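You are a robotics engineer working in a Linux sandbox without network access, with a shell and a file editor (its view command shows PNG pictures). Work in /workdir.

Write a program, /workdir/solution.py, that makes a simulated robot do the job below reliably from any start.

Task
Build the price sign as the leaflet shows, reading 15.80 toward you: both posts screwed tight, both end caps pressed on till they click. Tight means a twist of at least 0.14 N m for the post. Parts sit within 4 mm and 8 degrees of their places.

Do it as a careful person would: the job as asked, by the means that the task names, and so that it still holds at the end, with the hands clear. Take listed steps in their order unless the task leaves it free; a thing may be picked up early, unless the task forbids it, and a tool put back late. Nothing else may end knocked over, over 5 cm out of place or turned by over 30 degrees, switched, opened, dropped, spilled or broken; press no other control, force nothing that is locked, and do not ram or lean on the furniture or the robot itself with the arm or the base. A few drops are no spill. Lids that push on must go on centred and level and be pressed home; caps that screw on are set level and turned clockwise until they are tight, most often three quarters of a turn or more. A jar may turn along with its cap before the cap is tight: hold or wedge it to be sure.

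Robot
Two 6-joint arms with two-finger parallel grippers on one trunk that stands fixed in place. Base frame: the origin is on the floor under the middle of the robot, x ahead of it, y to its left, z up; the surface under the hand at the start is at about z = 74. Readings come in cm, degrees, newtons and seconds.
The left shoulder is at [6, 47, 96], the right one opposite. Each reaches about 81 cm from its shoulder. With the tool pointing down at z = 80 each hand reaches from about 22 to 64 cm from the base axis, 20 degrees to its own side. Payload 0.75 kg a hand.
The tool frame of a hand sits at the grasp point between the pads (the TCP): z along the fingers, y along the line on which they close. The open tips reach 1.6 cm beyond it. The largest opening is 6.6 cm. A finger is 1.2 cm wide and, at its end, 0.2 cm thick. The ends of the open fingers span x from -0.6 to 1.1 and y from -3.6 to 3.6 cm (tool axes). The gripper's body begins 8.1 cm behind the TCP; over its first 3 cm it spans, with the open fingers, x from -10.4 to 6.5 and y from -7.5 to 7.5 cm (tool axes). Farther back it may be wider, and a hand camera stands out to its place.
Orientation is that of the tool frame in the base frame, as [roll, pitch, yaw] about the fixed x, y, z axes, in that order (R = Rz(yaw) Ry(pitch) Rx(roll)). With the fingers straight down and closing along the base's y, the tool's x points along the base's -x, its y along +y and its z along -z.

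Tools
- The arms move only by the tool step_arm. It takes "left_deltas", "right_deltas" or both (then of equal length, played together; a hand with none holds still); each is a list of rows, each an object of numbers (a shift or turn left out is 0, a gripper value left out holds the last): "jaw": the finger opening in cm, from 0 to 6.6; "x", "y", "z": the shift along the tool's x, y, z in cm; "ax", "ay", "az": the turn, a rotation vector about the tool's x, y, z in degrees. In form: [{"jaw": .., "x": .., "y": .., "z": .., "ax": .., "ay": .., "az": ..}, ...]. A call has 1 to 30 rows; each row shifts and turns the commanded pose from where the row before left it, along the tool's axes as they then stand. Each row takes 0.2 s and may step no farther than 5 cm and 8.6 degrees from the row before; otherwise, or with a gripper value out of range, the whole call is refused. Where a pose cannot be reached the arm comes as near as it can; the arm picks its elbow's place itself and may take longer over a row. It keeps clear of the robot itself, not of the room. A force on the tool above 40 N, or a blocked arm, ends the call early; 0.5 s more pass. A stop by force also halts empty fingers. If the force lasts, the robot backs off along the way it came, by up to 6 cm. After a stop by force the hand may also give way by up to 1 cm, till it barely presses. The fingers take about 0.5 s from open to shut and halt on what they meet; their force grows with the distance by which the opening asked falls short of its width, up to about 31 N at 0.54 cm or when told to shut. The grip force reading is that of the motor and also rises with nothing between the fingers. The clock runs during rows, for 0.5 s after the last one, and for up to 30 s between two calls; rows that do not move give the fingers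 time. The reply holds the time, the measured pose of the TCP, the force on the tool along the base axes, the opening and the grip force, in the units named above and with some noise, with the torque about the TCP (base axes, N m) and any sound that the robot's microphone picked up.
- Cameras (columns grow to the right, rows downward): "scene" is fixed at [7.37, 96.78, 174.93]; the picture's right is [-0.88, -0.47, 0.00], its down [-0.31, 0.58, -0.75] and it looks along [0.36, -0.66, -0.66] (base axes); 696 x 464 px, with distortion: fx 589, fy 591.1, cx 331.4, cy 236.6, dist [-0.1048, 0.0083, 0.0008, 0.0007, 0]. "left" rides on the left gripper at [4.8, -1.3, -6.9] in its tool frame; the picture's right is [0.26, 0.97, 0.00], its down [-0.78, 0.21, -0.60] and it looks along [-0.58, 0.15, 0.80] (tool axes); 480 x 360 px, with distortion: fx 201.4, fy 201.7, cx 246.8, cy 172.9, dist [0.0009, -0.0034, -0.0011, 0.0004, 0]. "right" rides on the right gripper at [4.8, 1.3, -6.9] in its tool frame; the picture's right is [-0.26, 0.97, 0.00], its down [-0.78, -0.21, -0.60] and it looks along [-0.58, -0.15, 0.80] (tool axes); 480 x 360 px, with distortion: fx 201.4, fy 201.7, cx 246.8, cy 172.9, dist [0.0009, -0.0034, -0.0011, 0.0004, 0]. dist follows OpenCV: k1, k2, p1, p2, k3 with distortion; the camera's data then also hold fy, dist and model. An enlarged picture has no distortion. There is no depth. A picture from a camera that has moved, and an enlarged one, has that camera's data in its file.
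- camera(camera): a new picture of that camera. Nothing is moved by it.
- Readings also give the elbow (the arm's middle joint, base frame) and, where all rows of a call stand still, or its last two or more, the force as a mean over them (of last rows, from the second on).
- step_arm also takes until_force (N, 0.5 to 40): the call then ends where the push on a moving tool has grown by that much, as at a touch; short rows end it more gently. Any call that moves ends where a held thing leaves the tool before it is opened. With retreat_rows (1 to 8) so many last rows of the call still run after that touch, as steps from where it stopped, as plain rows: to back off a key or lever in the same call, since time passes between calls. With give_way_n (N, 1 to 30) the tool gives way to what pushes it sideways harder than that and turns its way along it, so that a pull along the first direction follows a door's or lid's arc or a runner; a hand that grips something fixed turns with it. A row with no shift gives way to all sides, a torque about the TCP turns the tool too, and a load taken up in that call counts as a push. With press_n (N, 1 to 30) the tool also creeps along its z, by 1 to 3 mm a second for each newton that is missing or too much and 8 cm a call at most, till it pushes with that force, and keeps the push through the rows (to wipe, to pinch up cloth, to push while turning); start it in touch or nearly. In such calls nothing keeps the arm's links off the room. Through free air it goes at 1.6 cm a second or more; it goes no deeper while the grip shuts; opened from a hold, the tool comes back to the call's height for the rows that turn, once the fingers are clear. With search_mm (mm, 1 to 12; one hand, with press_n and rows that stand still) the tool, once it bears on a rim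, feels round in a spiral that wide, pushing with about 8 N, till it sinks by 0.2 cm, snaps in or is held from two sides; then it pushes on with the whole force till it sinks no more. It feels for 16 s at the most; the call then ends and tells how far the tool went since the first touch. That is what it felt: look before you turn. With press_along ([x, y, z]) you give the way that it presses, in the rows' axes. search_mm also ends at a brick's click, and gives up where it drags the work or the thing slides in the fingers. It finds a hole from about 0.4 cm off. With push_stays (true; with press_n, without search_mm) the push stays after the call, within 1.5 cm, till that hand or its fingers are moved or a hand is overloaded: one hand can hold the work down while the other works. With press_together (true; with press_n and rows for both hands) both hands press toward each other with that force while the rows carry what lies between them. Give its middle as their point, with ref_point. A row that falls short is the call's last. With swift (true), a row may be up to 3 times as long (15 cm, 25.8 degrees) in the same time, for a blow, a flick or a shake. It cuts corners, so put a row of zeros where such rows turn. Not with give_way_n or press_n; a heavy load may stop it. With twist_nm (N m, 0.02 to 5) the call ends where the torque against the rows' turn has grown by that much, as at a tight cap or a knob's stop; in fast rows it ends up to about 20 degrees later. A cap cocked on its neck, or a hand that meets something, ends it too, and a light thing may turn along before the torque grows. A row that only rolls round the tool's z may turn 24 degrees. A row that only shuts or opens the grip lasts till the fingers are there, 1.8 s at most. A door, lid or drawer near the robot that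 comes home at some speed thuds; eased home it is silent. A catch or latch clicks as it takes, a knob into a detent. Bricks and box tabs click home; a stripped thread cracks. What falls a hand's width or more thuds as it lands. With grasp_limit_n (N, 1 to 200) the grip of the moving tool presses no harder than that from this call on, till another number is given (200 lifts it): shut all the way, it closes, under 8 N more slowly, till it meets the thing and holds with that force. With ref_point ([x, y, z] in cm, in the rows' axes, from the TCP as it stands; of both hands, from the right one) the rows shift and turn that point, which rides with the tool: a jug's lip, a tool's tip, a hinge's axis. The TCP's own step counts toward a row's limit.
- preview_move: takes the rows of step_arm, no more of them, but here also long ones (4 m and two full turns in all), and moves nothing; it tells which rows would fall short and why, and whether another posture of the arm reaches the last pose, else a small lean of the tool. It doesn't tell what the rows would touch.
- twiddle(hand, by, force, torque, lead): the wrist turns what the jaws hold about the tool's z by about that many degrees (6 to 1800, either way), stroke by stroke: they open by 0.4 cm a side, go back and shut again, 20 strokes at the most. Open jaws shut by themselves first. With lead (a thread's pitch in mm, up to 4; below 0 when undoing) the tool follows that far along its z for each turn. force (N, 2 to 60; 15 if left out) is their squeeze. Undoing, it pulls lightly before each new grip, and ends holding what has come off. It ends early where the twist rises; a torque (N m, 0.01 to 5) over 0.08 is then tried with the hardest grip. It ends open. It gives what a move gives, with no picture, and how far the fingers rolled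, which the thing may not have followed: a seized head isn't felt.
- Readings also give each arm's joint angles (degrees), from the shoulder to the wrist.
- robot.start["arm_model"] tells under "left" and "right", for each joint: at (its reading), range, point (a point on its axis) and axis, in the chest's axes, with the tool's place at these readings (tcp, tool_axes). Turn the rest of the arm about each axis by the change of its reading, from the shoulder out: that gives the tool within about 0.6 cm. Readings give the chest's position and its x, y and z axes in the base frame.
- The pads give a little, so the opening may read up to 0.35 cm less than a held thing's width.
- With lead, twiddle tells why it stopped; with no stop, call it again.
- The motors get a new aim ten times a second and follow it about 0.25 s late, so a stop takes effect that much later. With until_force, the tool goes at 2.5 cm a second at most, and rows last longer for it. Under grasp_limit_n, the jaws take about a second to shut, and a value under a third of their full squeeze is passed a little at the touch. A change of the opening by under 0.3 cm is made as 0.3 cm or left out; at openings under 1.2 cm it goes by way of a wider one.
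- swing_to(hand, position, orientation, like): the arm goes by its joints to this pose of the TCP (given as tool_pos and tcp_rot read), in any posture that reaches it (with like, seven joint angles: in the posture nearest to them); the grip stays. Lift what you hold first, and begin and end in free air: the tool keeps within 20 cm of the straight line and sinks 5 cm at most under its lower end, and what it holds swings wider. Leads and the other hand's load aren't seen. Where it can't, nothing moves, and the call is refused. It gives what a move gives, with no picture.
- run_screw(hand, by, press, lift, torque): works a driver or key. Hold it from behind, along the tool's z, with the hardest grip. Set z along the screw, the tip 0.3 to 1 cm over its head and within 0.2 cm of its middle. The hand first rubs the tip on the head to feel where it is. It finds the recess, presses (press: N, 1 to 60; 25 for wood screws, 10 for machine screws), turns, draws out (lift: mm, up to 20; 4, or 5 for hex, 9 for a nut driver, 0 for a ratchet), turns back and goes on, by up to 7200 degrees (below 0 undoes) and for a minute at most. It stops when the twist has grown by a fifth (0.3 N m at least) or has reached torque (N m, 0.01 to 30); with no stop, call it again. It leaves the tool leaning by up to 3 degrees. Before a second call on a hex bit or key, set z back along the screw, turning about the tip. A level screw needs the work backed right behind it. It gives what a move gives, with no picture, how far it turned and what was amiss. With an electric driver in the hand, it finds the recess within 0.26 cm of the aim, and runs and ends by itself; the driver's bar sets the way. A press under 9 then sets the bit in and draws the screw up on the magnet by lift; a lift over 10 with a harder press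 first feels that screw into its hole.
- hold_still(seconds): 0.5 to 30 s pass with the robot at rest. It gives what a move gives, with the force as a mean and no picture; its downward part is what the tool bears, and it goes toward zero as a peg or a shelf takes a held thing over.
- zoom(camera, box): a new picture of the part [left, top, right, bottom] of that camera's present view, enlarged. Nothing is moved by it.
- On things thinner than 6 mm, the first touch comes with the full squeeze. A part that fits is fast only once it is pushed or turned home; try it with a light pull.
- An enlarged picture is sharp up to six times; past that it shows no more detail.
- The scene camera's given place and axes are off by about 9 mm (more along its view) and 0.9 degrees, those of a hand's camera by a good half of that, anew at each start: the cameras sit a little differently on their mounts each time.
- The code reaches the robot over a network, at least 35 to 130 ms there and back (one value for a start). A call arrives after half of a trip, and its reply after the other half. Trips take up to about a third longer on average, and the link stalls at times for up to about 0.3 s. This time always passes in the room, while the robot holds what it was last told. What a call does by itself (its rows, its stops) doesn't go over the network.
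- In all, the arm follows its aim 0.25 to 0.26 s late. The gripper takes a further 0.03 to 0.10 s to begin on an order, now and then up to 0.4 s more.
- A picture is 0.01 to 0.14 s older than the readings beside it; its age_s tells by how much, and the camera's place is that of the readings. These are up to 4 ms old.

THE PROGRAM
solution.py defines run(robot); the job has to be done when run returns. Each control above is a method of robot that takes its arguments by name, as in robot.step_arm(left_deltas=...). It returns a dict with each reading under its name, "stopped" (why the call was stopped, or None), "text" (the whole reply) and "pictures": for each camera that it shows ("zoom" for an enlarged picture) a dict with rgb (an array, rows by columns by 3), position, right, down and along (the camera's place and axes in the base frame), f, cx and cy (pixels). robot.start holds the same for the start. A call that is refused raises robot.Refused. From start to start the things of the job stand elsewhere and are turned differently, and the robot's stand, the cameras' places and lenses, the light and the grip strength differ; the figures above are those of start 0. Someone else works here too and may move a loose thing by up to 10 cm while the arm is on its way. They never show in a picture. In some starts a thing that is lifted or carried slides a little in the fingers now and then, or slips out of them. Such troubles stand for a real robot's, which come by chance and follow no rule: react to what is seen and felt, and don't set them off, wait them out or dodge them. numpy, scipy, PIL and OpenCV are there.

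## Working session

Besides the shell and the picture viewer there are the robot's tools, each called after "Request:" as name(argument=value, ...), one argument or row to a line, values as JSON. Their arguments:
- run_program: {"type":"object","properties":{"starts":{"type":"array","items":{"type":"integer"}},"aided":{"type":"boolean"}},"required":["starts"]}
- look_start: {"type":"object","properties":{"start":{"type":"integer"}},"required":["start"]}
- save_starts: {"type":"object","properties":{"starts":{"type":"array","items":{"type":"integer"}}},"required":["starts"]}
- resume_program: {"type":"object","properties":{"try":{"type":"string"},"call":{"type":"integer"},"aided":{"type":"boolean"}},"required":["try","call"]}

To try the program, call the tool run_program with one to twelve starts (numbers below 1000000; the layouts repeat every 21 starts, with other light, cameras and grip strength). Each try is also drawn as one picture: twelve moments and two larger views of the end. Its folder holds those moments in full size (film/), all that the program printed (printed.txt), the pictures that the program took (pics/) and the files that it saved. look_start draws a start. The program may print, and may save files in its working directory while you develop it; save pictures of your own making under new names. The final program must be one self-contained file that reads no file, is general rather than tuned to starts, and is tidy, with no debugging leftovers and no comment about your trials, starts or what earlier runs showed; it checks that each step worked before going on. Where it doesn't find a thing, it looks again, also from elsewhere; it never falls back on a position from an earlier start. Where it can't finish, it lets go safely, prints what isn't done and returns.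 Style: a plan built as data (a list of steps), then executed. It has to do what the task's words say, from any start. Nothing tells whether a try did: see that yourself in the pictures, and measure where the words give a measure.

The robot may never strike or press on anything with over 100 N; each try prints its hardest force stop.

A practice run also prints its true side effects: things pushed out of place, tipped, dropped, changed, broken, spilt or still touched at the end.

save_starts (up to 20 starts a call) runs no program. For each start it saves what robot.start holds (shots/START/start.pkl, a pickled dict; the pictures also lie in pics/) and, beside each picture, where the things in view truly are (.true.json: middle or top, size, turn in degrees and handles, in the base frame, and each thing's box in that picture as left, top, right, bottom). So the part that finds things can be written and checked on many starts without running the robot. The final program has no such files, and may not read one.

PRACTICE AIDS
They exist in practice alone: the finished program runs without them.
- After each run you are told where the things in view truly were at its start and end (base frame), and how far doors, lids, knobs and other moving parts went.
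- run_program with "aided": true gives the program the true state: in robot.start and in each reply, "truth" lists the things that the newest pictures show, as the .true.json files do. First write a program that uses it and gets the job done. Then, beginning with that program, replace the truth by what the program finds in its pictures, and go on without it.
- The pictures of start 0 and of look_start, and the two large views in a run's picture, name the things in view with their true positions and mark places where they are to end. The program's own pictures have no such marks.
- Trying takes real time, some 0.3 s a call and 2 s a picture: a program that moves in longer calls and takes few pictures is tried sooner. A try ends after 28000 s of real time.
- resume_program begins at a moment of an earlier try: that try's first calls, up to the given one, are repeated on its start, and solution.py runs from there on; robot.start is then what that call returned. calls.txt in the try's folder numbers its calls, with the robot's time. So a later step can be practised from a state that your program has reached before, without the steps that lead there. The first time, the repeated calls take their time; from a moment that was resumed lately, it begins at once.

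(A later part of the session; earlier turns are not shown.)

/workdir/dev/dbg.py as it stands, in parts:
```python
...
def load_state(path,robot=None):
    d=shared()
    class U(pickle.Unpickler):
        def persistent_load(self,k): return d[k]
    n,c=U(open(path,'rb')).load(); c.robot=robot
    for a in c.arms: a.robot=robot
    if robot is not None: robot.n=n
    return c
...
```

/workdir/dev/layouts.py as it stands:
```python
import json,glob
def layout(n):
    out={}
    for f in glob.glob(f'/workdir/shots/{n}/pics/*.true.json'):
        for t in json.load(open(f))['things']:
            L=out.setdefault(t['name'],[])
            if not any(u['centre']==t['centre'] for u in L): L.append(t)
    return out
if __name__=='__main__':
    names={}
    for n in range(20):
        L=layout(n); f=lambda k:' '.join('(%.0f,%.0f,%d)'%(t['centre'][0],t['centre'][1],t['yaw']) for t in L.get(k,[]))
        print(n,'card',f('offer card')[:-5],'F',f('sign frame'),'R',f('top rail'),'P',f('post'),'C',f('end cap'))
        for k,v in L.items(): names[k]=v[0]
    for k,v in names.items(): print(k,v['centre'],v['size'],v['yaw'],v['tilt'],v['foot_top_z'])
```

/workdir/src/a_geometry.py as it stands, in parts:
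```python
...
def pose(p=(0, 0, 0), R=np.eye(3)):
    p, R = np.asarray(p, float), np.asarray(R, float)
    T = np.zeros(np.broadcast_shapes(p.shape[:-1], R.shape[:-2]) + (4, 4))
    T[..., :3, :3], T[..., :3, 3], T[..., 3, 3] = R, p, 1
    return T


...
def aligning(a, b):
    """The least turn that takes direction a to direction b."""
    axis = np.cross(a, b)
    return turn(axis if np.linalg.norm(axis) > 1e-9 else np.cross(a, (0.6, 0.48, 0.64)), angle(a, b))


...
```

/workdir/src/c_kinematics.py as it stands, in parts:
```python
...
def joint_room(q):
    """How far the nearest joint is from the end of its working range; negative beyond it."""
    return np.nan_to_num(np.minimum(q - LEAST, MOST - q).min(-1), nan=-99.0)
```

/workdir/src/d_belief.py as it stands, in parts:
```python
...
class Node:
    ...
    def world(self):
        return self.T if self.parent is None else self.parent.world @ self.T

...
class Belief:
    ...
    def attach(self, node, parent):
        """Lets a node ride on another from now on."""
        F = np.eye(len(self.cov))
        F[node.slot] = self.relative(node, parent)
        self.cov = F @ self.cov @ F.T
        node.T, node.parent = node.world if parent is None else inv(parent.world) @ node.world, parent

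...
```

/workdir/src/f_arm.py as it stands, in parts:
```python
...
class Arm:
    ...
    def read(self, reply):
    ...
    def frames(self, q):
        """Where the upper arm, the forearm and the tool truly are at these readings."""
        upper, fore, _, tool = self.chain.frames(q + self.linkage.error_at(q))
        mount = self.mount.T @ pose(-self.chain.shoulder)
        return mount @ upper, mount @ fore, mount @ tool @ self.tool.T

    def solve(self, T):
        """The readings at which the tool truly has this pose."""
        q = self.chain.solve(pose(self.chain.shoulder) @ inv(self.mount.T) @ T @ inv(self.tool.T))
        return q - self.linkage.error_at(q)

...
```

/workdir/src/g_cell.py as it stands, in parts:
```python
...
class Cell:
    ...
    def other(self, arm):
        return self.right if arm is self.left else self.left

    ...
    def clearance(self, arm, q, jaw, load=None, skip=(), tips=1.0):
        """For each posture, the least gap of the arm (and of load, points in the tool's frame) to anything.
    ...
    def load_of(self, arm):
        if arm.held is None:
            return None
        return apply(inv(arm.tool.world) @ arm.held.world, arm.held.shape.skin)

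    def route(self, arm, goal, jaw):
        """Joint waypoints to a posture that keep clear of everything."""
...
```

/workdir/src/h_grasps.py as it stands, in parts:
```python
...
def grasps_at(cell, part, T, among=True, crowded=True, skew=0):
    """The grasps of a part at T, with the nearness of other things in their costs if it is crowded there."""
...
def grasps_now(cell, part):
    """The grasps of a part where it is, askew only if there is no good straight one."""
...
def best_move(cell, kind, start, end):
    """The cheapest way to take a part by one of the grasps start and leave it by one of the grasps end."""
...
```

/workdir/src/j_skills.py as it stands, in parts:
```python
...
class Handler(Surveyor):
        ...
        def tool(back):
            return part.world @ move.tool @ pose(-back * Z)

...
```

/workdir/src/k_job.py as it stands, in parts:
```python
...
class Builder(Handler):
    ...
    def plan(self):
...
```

```bash
cd /workdir; for d in runs/044_start*; do echo == $d; grep -E "^(R|cost|Trace|  File|[A-Za-z]*Error)" $d/log.txt | cut -c1-130; done
```

```text
== runs/044_start232
cost 18 4.142246091637031 lean 41.11413297180181 [ 13.9   65.29  36.82  40.    55.79 -98.68]
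R gripped [-0.13 -0.04 -0.4 ] jaw 0.90 [-3.5 -2.1  3.5] [([68.9, -20.0, 78.2], -90.0, 2)]
R lift [-0.34  0.15  0.17] jaw 0.75 [-26.7  -6.1  -5.4] 
R lift [-0.31  0.16  0.2 ] jaw 0.75 [ 3.   0.6 -4.9] 
R lift [-0.31  0.3   0.37] jaw 0.78 [-16.5  -3.7  -5.3] 
R lift [-0.3   0.38  0.65] jaw 0.78 [-19.4  -4.1  -3.8] 
R lift [-0.3   0.45  0.64] jaw 0.75 [30.2  7.5 -4.8] 
R lift [-0.31  0.44  0.71] jaw 0.75 [-11.   -1.9  -8.2] 
R half [-0.31  0.44  0.71] jaw 0.75 [-11.   -1.9  -8.2] [([68.8, -19.6, 78.9], -90.0, 5)]
R firm [-0.31  0.45  0.76] jaw 0.75 [-10.9  -1.6  -7.5] [([68.8, -19.6, 78.9], -90.0, 5)]
R lift [-0.33  0.46  0.81] jaw 0.75 [ 4.1  2.4 -9.2] 
R lift [-0.34  0.47  0.84] jaw 0.75 [  2.7   1.1 -11.1] 
R STOP [-0.55  0.78  0.74] jaw 0.67 [-12.8  -1.3  -1.2] [([68.6, -19.3, 78.9], -90.0, 7)]
R lift [-0.55  0.78  0.74] jaw 0.67 [-12.8  -1.3  -1.2] 
R lift [-0.56  0.79  0.78] jaw 0.64 [-4.7  0.1 -1.8] 
R lift [-0.56  0.8   0.81] jaw 0.67 [ 9.6  3.7 -5.2] 
R lift [-0.63  0.82  0.91] jaw 0.64 [20.3  6.9 -6. ] 
R lift [-0.61  0.9   1.23] jaw 0.64 [-3.1  1.  -7.6] 
R lift [-0.62  0.92  1.39] jaw 0.64 [ 35.2   9.7 -10. ] 
R STOP [-0.94  1.    1.29] jaw 0.46 [3.7 0.6 1.3] [([68.3, -19.1, 79.7], -89.0, 12)]
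R lift [-0.94  1.    1.29] jaw 0.46 [3.7 0.6 1.3] 
R lift [-0.95  1.    1.29] jaw 0.46 [-5.5 -1.2 -1.6] 
R lift [-0.95  1.    1.3 ] jaw 0.46 [-6.6 -0.3 -5.7] 
R lift [-0.98  1.04  1.25] jaw 0.46 [30.   7.2 -6.2] 
R lift [-0.5   1.14  2.4 ] jaw 0.41 [30.1  8.4 -5.8] 
R lift [-0.27  1.08  3.04] jaw 0.41 [30.8  7.4 -5.6] 
R end [-0.27  1.08  3.04] jaw 0.41 [30.8  7.4 -5.6] [([69.3, -18.9, 81.5], -90.0, 19)]
== runs/044_start233
cost 20 3.3684415597993835 lean 35.7605187592805 [ 17.57  63.83  38.35  26.58  52.14 -91.59]
R gripped [ 0.   -0.1   0.13] jaw 1.00 [-7.5 -1.2  4.2] [([69.1, -20.0, 78.2], -90.0, 1)]
R lift [-0.13  0.    0.12] jaw 0.95 [-21.3  -5.7  -1.8] 
R lift [-0.13  0.04  0.16] jaw 0.95 [ 3.9  1.5 -1.6] 
R lift [-0.1   0.05  0.17] jaw 0.95 [18.4  5.3 -2.8] 
R lift [-0.11  0.06  0.16] jaw 0.95 [-10.4  -3.   -4.9] 
R lift [-0.11  0.1   0.39] jaw 0.95 [-16.2  -4.4  -4.8] 
R lift [-0.01  0.23  0.4 ] jaw 0.97 [32.3  9.9 -4. ] 
R lift [-0.05  0.23  0.4 ] jaw 0.97 [-7.4 -1.5 -7.5] 
R lift [-0.05  0.23  0.6 ] jaw 0.97 [-0.1  0.  -7.2] 
R lift [-0.04  0.23  0.63] jaw 0.97 [33.4 11.1 -5.8] 
R lift [-0.05  0.24  0.65] jaw 0.97 [14.7  4.8 -8.8] 
R lift [0.04 0.32 1.14] jaw 1.00 [32.6 10.9 -6. ] 
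R half [0.04 0.32 1.14] jaw 1.00 [32.6 10.9 -6. ] [([69.1, -19.7, 79.1], -90.0, 2)]
R firm [-0.04  0.33  1.11] jaw 0.92 [19.7  6.9 -5.3] [([69.1, -19.7, 79.1], -90.0, 1)]
R lift [-0.17  0.37  1.23] jaw 0.89 [-2.9  1.3 -8.5] 
R lift [-0.17  0.39  1.28] jaw 0.89 [ 13.1   6.4 -11.3] 
R STOP [-0.39  0.61  1.08] jaw 0.76 [12.7  4.8  0.2] [([68.9, -19.5, 79.1], -90.0, 3)]
R lift [-0.39  0.61  1.08] jaw 0.76 [12.7  4.8  0.2] 
R lift [-0.59  0.67  1.07] jaw 0.70 [18.6  6.5 -0.9] 
R lift [-0.6   0.68  1.09] jaw 0.68 [15.7  5.1 -3.4] 
R lift [-0.62  0.72  1.32] jaw 0.68 [13.   4.5 -6.2] 
R lift [-0.62  0.72  1.34] jaw 0.68 [-7.9  0.3 -9.2] 
R lift [-0.62  0.74  1.36] jaw 0.68 [ 10.1   3.6 -10.2] 
R lift [-0.63  0.75  1.38] jaw 0.68 [ 18.1   8.1 -11.8] 
R lift [-0.65  0.77  1.47] jaw 0.68 [  4.9   3.5 -14.4] 
R lift [-0.6   0.84  1.8 ] jaw 0.70 [  7.9   4.4 -14.6] 
R STOP [-0.86  1.19  1.53] jaw 0.59 [ 9.1  4.8 -0.9] [([68.6, -19.0, 79.4], -90.0, 8)]
R lift [-0.86  1.19  1.53] jaw 0.59 [ 9.1  4.8 -0.9] 
R lift [-0.99  1.24  1.51] jaw 0.57 [21.3  6.7 -1.1] 
R lift [-1.04  1.26  1.72] jaw 0.54 [-19.3  -4.7  -6. ] 
R lift [-1.02  1.26  1.82] jaw 0.54 [ 5.   3.9 -7.1] 
R lift [-1.03  1.24  1.84] jaw 0.57 [-4.1 -0.7 -9.1] 
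R STOP [-1.05  1.23  1.85] jaw 0.54 [-5.3 -1.7 -0.8] [([68.5, -18.9, 79.6], -90.0, 10)]
R lift [-1.05  1.23  1.85] jaw 0.54 [-5.3 -1.7 -0.8] 
R lift [-1.26  1.3   1.8 ] jaw 0.46 [-14.1  -5.3  -1.7] 
R lift [-1.31  1.37  1.81] jaw 0.46 [19.6  7.2 -2.4] 
R lift [-1.35  1.4   1.79] jaw 0.43 [32.2 11.5 -3.7] 
R end [-1.35  1.4   1.79] jaw 0.43 [32.2 11.5 -3.7] [([68.3, -18.8, 79.6], -90.0, 12)]
== runs/044_start237
cost 20 3.9013457071924535 lean 35.693237260714554 [ 16.58  65.02  36.58  30.2   52.6  -89.72]
R gripped [0.03 0.12 0.28] jaw 1.26 [-23.4  -7.7   4.3] [([69.2, -20.0, 78.2], -90.0, 3)]
R lift [-0.06  0.08  0.37] jaw 1.21 [-15.6  -3.6  -6. ] 
R lift [-0.03  0.11  0.42] jaw 1.20 [ 7.1  2.5 -7. ] 
R lift [0.   0.12 0.44] jaw 1.20 [26.1  7.5 -5.5] 
R lift [-0.01  0.19  0.64] jaw 1.22 [35.8 10.  -7.2] 
R lift [0.04 0.31 0.93] jaw 1.22 [24.2  7.7 -7.4] 
R half [0.04 0.31 0.93] jaw 1.22 [24.2  7.7 -7.4] [([69.2, -19.7, 78.8], -90.0, 4)]
R firm [-0.1   0.29  1.  ] jaw 1.10 [-7.7 -0.3 -7.3] [([69.2, -19.7, 78.8], -90.0, 2)]
R lift [-0.13  0.37  1.27] jaw 1.07 [35.6 11.1 -5.2] 
R lift [-0.15  0.37  1.3 ] jaw 1.07 [ -9.6  -0.3 -10.8] 
R lift [-0.13  0.39  1.36] jaw 1.07 [ 23.1   8.2 -12.5] 
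R STOP [-0.37  0.53  1.31] jaw 0.94 [-24.3  -6.6  -0.6] [([69.0, -19.6, 79.0], -90.0, 1)]
R lift [-0.37  0.53  1.31] jaw 0.94 [-24.3  -6.6  -0.6] 
R lift [-0.44  0.63  1.68] jaw 0.89 [-34.2  -8.6  -2.3] 
R lift [-0.43  0.7   1.54] jaw 0.89 [-17.8  -5.4  -4.7] 
R lift [-0.47  0.77  1.87] jaw 0.88 [-22.6  -5.   -6. ] 
R lift [-0.42  0.82  1.85] jaw 0.88 [33.1 10.1 -5.1] 
R STOP [-0.68  0.9   1.86] jaw 0.77 [-36.1 -10.8  -0.2] [([68.8, -19.2, 79.4], -90.0, 4)]
R lift [-0.68  0.9   1.86] jaw 0.77 [-36.1 -10.8  -0.2] 
R lift [-0.82  1.14  1.56] jaw 0.72 [26.1  8.4 -0.8] 
R lift [-0.84  1.14  1.56] jaw 0.72 [-14.5  -2.8  -4.9] 
R lift [-0.95  1.2   1.54] jaw 0.70 [34.7 11.5 -5.6] 
R lift [-1.01  1.21  1.62] jaw 0.70 [-4.6 -0.7 -8.6] 
R lift [-0.92  1.32  2.21] jaw 0.73 [24.   8.5 -8.5] 
R lift [-0.23  1.08  3.94] jaw 0.41 [-6.  -1.  -7.4] 
R end [-0.23  1.08  3.94] jaw 0.41 [-6.  -1.  -7.4] [([70.2, -19.1, 81.6], -92.0, 22)]
== runs/044_start239
cost 22 3.37539560116753 lean 36.80878077601463 [ 17.58  64.23  38.8   27.98  50.21 -95.09]
R gripped [-0.05  0.11  0.31] jaw 1.20 [21.2  6.8  0.1] [([69.1, -20.0, 78.2], -90.0, 2)]
R lift [-0.25  0.06  0.12] jaw 1.04 [ 3.3  2.6 -6.6] 
R lift [-0.3   0.1   0.15] jaw 1.04 [-1.2  0.3 -6.4] 
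R lift [-0.35  0.12  0.18] jaw 1.01 [15.4  6.6 -7.6] 
R STOP [-0.66  0.23  0.08] jaw 0.81 [-16.5  -6.4   2.2] [([68.8, -19.7, 78.2], -90.0, 4)]
R lift [-0.68  0.24  0.11] jaw 0.81 [-18.1  -5.7  -0.1] 
R lift [-0.68  0.24  0.1 ] jaw 0.81 [-13.8  -4.8   0.2] 
R lift [-0.68  0.25  0.1 ] jaw 0.81 [32.7  9.   0.3] 
R lift [-0.68  0.25  0.11] jaw 0.81 [20.6  6.2 -1.6] 
R lift [-0.69  0.25  0.12] jaw 0.81 [21.7  7.2 -2.5] 
R lift [-0.69  0.28  0.13] jaw 0.81 [14.4  5.6 -5.7] 
R lift [-0.72  0.27  0.17] jaw 0.78 [13.8  5.4 -7.6] 
R half [-0.72  0.27  0.17] jaw 0.78 [13.8  5.4 -7.6] [([68.8, -19.7, 78.2], -90.0, 5)]
R firm [-0.71  0.26  0.17] jaw 0.78 [26.7  9.8 -5.1] [([68.8, -19.7, 78.2], -90.0, 5)]
R lift [-0.71  0.26  0.18] jaw 0.78 [25.2  9.6 -9.1] 
R lift [-0.71  0.24  0.19] jaw 0.78 [ 18.1   7.6 -11. ] 
R lift [-0.72  0.24  0.21] jaw 0.78 [ 13.2   5.5 -14.3] 
R STOP [-0.72  0.22  0.21] jaw 0.76 [-12.9  -4.    0.1] [([68.8, -19.7, 78.2], -90.0, 5)]
R lift [-0.72  0.22  0.21] jaw 0.76 [-12.9  -4.    0.1] 
R lift [-0.72  0.22  0.22] jaw 0.76 [-5.4 -0.9 -5.2] 
R lift [-0.72  0.22  0.23] jaw 0.76 [-1.9  0.1 -7.7] 
R lift [-0.73  0.22  0.23] jaw 0.76 [ 2.4  1.5 -9.1] 
R lift [-0.76  0.23  0.26] jaw 0.76 [ 25.4   8.1 -12.1] 
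R lift [-0.76  0.23  0.27] jaw 0.76 [ 24.3   7.4 -15. ] 
R lift [-0.76  0.23  0.28] jaw 0.76 [ 16.5   5.8 -17.2] 
R lift [-0.77  0.23  0.3 ] jaw 0.76 [ 15.1   6.5 -19.1] 
R STOP [-0.77  0.2   0.31] jaw 0.73 [-19.4  -6.3  -3.4] [([68.7, -19.8, 78.3], -90.0, 5)]
R lift [-0.77  0.2   0.31] jaw 0.73 [-19.4  -6.3  -3.4] 
R lift [-0.75  0.21  0.3 ] jaw 0.73 [15.1  5.3 -4.4] 
R lift [-0.75  0.19  0.29] jaw 0.73 [34.9 11.1 -4.5] 
R lift [-0.72  0.17  0.48] jaw 0.73 [27.8  7.7 -6. ] 
R lift [-0.73  0.17  0.5 ] jaw 0.73 [ 29.3  10.8 -10.6] 
R lift [-0.74  0.17  0.52] jaw 0.73 [  6.    3.6 -15. ] 
R lift [-0.75  0.17  0.55] jaw 0.73 [ 16.9   6.2 -17.4] 
R STOP [-0.75  0.15  0.54] jaw 0.70 [-18.8  -5.4  -3. ] [([68.8, -19.8, 78.2], -90.0, 5)]
R lift [-0.75  0.15  0.54] jaw 0.70 [-18.8  -5.4  -3. ] 
R lift [-0.77  0.15  0.58] jaw 0.70 [-11.3  -2.8  -8.1] 
R end [-0.77  0.15  0.58] jaw 0.70 [-11.3  -2.8  -8.1] [([68.8, -19.8, 78.2], -90.0, 5)]
== runs/044_start243
cost 22 3.644110861582503 lean 36.73743625685331 [15.33 64.33 37.47 31.17 53.81 85.55]
R gripped [-0.2  -0.05  0.01] jaw 0.96 [14.1  4.   0.9] [([68.9, -20.0, 78.2], -90.0, 2)]
R lift [-0.17  0.09  0.11] jaw 0.86 [-3.9  0.4 -4.3] 
R lift [-0.22  0.1   0.13] jaw 0.83 [-10.3  -1.   -4.5] 
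R lift [-0.22  0.17  0.23] jaw 0.83 [16.9  4.2 -9.7] 
R lift [-0.22  0.19  0.26] jaw 0.83 [ -1.5   0.  -11.8] 
R lift [-0.18  0.18  0.44] jaw 0.86 [ 18.7   6.3 -10.9] 
R lift [-0.17  0.19  0.48] jaw 0.83 [  0.4   1.2 -12. ] 
R STOP [-0.34  0.33  0.47] jaw 0.78 [-5.8 -1.6 -1. ] [([68.7, -19.7, 78.6], -90.0, 5)]
R lift [-0.34  0.33  0.47] jaw 0.78 [-5.8 -1.6 -1. ] 
R lift [-0.35  0.47  0.39] jaw 0.78 [27.1  7.7 -1.1] 
R lift [-0.35  0.47  0.39] jaw 0.78 [ 8.1  2.3 -3.6] 
R lift [-0.38  0.48  0.41] jaw 0.78 [25.1  7.5 -4.6] 
R lift [-0.36  0.51  0.42] jaw 0.78 [-5.  -0.8 -6.1] 
R lift [-0.4   0.5   0.45] jaw 0.78 [-12.8  -1.   -8.2] 
R lift [-0.41  0.5   0.48] jaw 0.78 [-12.   -1.   -8.5] 
R lift [-0.4   0.51  0.53] jaw 0.75 [-1.2  0.5 -8.8] 
R lift [-0.42  0.51  0.55] jaw 0.75 [ -7.9  -0.2 -10.5] 
R lift [-0.49  0.77  0.68] jaw 0.78 [20.1  7.2 -8.6] 
R half [-0.49  0.77  0.68] jaw 0.78 [20.1  7.2 -8.6] [([68.6, -19.3, 78.8], -90.0, 7)]
R firm [-0.51  0.96  1.07] jaw 0.78 [27.2  9.8 -6.8] [([68.6, -19.2, 79.2], -90.0, 7)]
R lift [-0.5   0.94  1.36] jaw 0.81 [ 8.6  4.2 -6.8] 
R lift [-0.51  0.97  1.58] jaw 0.73 [ 16.5   6.7 -10.5] 
R lift [-0.56  0.98  1.68] jaw 0.70 [ -2.5   2.1 -11.8] 
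R lift [0.3  0.52 3.96] jaw 0.42 [ 1.5  1.1 -7.6] 
R end [0.3  0.52 3.96] jaw 0.42 [ 1.5  1.1 -7.6] [([70.2, -19.6, 82.3], -91.0, 24)]
== runs/044_start245
cost 20 4.441319630212568 lean 35.63901051241394 [16.12 65.47 35.07 28.23 56.32 89.43]
R gripped [-0.06 -0.08 -0.07] jaw 0.90 [26.4  6.1 -0.4] [([69.0, -20.0, 78.2], -90.0, 1)]
R lift [-0.33  0.18  0.12] jaw 0.76 [19.   3.7 -2. ] 
R lift [-0.33  0.19  0.13] jaw 0.76 [ 8.7  1.9 -4.8] 
R STOP [-0.4   0.23  0.09] jaw 0.71 [-6.5 -1.8 -0.2] [([68.8, -19.8, 78.2], -90.0, 4)]
R lift [-0.43  0.22  0.12] jaw 0.69 [-15.4  -3.6   0.5] 
R lift [-0.42  0.22  0.12] jaw 0.69 [21.3  7.  -0.2] 
R lift [-0.43  0.22  0.13] jaw 0.69 [-21.7  -4.5  -1.8] 
R lift [-0.43  0.21  0.13] jaw 0.69 [21.5  6.4  0.4] 
R lift [-0.42  0.22  0.13] jaw 0.69 [ 9.2  2.7 -1.6] 
R lift [-0.43  0.22  0.14] jaw 0.69 [ 0.5  1.  -3.5] 
R lift [-0.46  0.21  0.17] jaw 0.69 [-30.5  -5.9  -6.8] 
R lift [-0.45  0.2   0.16] jaw 0.69 [17.8  4.7 -5.3] 
R lift [-0.45  0.2   0.17] jaw 0.69 [19.8  5.7 -6.7] 
R STOP [-0.45  0.18  0.18] jaw 0.69 [-20.   -5.7  -0.4] [([68.8, -19.8, 78.3], -90.0, 5)]
R lift [-0.45  0.18  0.18] jaw 0.69 [-20.   -5.7  -0.4] 
R lift [-0.45  0.18  0.18] jaw 0.67 [-15.5  -3.8  -0.3] 
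R half [-0.45  0.18  0.18] jaw 0.67 [-15.5  -3.8  -0.3] [([68.8, -19.8, 78.3], -90.0, 5)]
R firm [-0.45  0.18  0.19] jaw 0.67 [-15.2  -4.   -0.4] [([68.8, -19.8, 78.3], -90.0, 5)]
R lift [-0.47  0.18  0.22] jaw 0.67 [-2.5  0.6 -1.6] 
R lift [-0.45  0.16  0.19] jaw 0.67 [36.3 10.6 -4.2] 
R STOP [-0.46  0.15  0.2 ] jaw 0.69 [-19.7  -5.4  -3.4] [([68.7, -19.8, 78.3], -90.0, 5)]
R lift [-0.46  0.15  0.2 ] jaw 0.69 [-19.7  -5.4  -3.4] 
R lift [-0.47  0.15  0.21] jaw 0.67 [-2.2 -0.2 -4.5] 
R lift [-0.46  0.15  0.2 ] jaw 0.67 [ 5.4  1.9 -6.1] 
R lift [-0.47  0.16  0.21] jaw 0.67 [10.9  3.1 -9.1] 
R lift [-0.48  0.15  0.24] jaw 0.67 [ 22.3   6.1 -12.1] 
R STOP [-0.46  0.14  0.23] jaw 0.67 [-18.5  -5.2  -1.7] [([68.7, -19.8, 78.3], -90.0, 5)]
R lift [-0.46  0.14  0.23] jaw 0.67 [-18.5  -5.2  -1.7] 
R lift [-0.46  0.13  0.24] jaw 0.67 [19.5  4.3 -3.2] 
R lift [-0.46  0.13  0.23] jaw 0.67 [27.   7.  -5.7] 
R lift [-0.5   0.13  0.28] jaw 0.67 [-21.6  -4.  -13. ] 
R STOP [-0.47  0.11  0.27] jaw 0.67 [-16.3  -4.3  -1.6] [([68.7, -19.9, 78.4], -90.0, 5)]
R lift [-0.47  0.11  0.27] jaw 0.67 [-16.3  -4.3  -1.6] 
R lift [-0.49  0.05  0.34] jaw 0.65 [-22.8  -5.9  -4.6] 
R lift [-0.48  0.05  0.34] jaw 0.65 [-2.4 -0.4 -6.9] 
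R lift [-0.49  0.04  0.36] jaw 0.65 [-4.9 -0.8 -8.3] 
R lift [-0.5   0.03  0.37] jaw 0.65 [ 27.4   8.2 -10.3] 
R STOP [-0.49  0.02  0.38] jaw 0.65 [-17.2  -5.5  -2.7] [([68.7, -19.9, 78.5], -90.0, 5)]
R lift [-0.49  0.02  0.38] jaw 0.65 [-17.2  -5.5  -2.7] 
R lift [-0.49  0.04  0.35] jaw 0.67 [32.2  9.5 -2.2] 
R lift [-0.5   0.04  0.36] jaw 0.67 [ 4.5  1.8 -7. ] 
R lift [-0.52 -0.02  0.42] jaw 0.65 [ 7.5  2.5 -8.8] 
R end [-0.52 -0.02  0.42] jaw 0.65 [ 7.5  2.5 -8.8] [([68.7, -19.9, 78.5], -90.0, 5)]
```

```bash
cd /workdir; for s in 240 244; do grep -B7 "cap is not where it was" runs/040_start$s/log.txt | grep -v sink | cut -c1-150; done; for s in 214 236 244; do grep -B4 -A3 "no free way" runs/040_start$s/log.txt | cut -c1-170; done
```

```text
  v211 [1241] left f197 0.2s frame:0.72 card:0.68 (6)
   cap [-13.68   0.01   9.92]
== saved s22 at call 1241
## 22 press the right cap on call 1241 cpu 86 wall 1433
  v212 [1248] right f197 0.0s right cap:0.00 (1)
  v213 [1248] right f197 0.0s right cap:0.00 (1)
  v214 [1248] right f197 0.0s right cap:0.00 (1)
!! TROUBLE press the right cap on : the right cap is not where it was
  v173 [955] right f197 0.2s right cap:0.52 (3)
   sits [-0.01 -0.05  0.   -0.2   0.02 -0.16]
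== saved s21 at call 955
## 21 press the left cap on call 955 cpu 89 wall 1125
  v174 [960] left f197 0.1s tile "6":0.68 left cap:0.00 (5)
  v175 [960] left f197 0.2s tile "6":0.68 left cap:0.00 (5)
  v176 [960] left f197 0.2s tile "6":0.68 left cap:0.00 (5)
!! TROUBLE press the left cap on : the left cap is not where it was
  v159 [852] left f197 0.1s  (5)
  v160 [854] left f370 0.1s rack:0.49 (4)
   jaw 0.88 1.0 lean 22.258719570903718 skew 0.0 q [-12.  39.  86.  27.  62.  64.] at [-0.58  0.    5.62]
  v161 [862] left f197 0.1s tile "0":1.00 (5)
!! TROUBLE seat the tile "0" : the left arm finds no free way
  v162 [870] left f197 0.2s frame:0.74 card:0.11 tile "0":1.00 (8)
  v163 [872] scene f2682 0.1s tile "0":1.00 (7)
  v164 [873] left f470 0.1s frame:0.34 tile "0":0.97 (3)
   DOUBT 0.48651976773162975 0.7407478836962773
  v175 [910] left f350 0.2s rack:0.61 (3)
   jaw 0.89 1.0 lean 22.3196081713763 skew 0.0 q [-5. 47. 70. 25. 67. 75.] at [-0.58  0.    5.62]
  v176 [914] left f197 0.1s rack:0.35 tile "0":1.00 (4)
!! TROUBLE seat the tile "0" : the left arm finds no free way
  v177 [922] left f197 0.1s tile "0":0.55 (4)
  v178 [922] left f197 0.1s tile "0":0.98 (4)
  v179 [924] scene f2861 0.1s rail:0.72 (6)
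  v156 [865] left f197 0.1s  (4)
  v157 [867] left f370 0.1s rack:0.42 (3)
   jaw 0.89 1.0 lean 22.954145854042654 skew 0.0 q [-11.  39.  86.  26.  61.  66.] at [-0.58  0.    5.62]
  v158 [871] left f197 0.1s tile "0":0.95 tile "3":0.74 (4)
!! TROUBLE seat the tile "0" : the left arm finds no free way
  v159 [879] left f197 0.2s card:0.05 tile "0":0.98 (7)
  v160 [881] scene f2684 0.3s card stand:0.53 card:0.10 tile "0":0.75 tile "5":0.48 tile "8":0.58 tile ".":0.58 (11)
  v161 [882] left f469 0.1s frame:0.71 tile "0":0.99 (3)
```

```bash
cd /workdir; grep "^## " runs/040_start244/log.txt | cut -c1-50 | sed -n 17,24p; cat > dev/t_route.py <<'E'
from drive import *
import builtins; builtins.log=lambda *a:None
c=load_state(glob.glob('/workdir/runs/040_start%s/s19.pkl'%sys.argv[1])[0])
part,place=c.plan()[19].arguments
end=grasps_at(c,part,place.parent.world@place.T); m=best_move(c,part.kind,grasps_now(c,part),end); a=m.arm
def setq(a,q):
    a.q=q; a.linkage.read(q); up,fo=a.frames(q)[:2]; a.limbs[0].T,a.limbs[1].T=up@aligning(Z,UPPER_ARM),fo
setq(c.other(a),c.rests[c.other(a)])
setq(a,a.solve(part.world@m.tool)); a.held=part; c.belief.attach(part,a.tool); a.jaw=0.9
setq(a,a.solve(pose(RISE*Z)@a.tool.world))
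goal=a.solve(pose((RISE+.5)*Z)@place.parent.world@place.T@inv(part.T))
print(part.name,a.side,a.q,goal,joint_room(goal),c.clearance(a,np.array([a.q,goal]),a.jaw,c.load_of(a)))
for T in a.frames(np.array([a.q,goal]))[2]:
    q=a.solve(np.array([mv for h in (3,7) for mv in (pose(h*Z)@T,T@pose(-h*Z))])); print(joint_room(q),c.clearance(a,np.nan_to_num(q),a.jaw,c.load_of(a)))
for k in range(6):
    try: print(len(c.route(a,goal,a.jaw)))
    except Trouble as e: print(e)
E
cd dev; python3 t_route.py 244; python3 t_route.py 236
```

```text
## 16 seat the tile "5" call 756 cpu 78 wall 901
## 17 seat the tile "." call 788 cpu 79 wall 934
## 18 seat the tile "8" call 821 cpu 81 wall 968
## 19 seat the tile "0" call 862 cpu 84 wall 1012
## 20 seat the rail call 902 cpu 87 wall 1058
## 21 press the left cap on call 955 cpu 89 wall 1
## 22 press the right cap on call 1014 cpu 93 wall
## 23 seat the card call 1056 cpu 96 wall 1253
tile "0" left [-10.94  35.25  84.57  23.76  65.93  68.78] [ 57.74  42.4   48.41  11.8   69.59 148.64] 21.361420232608197 [2.2 0.3]
[35.51 34.9  38.61 37.13] [3. 3. 3. 3.]
[20.05 21.37  7.73 21.25] [0.63 0.46 2.19 3.  ]
2
the left arm finds no free way
2
2
2
2
tile "0" left [-4.69 43.11 69.8  23.79 70.33 77.36] [ 56.75  39.81  53.06  12.3   68.41 146.87] 23.125434872748087 [2.2  0.31]
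[27.29 26.92 29.84 28.95] [3. 3. 3. 3.]
[21.86 23.13 15.95 23.02] [0.65 0.46 2.19 3.  ]
2
the left arm finds no free way
2
2
2
2
```

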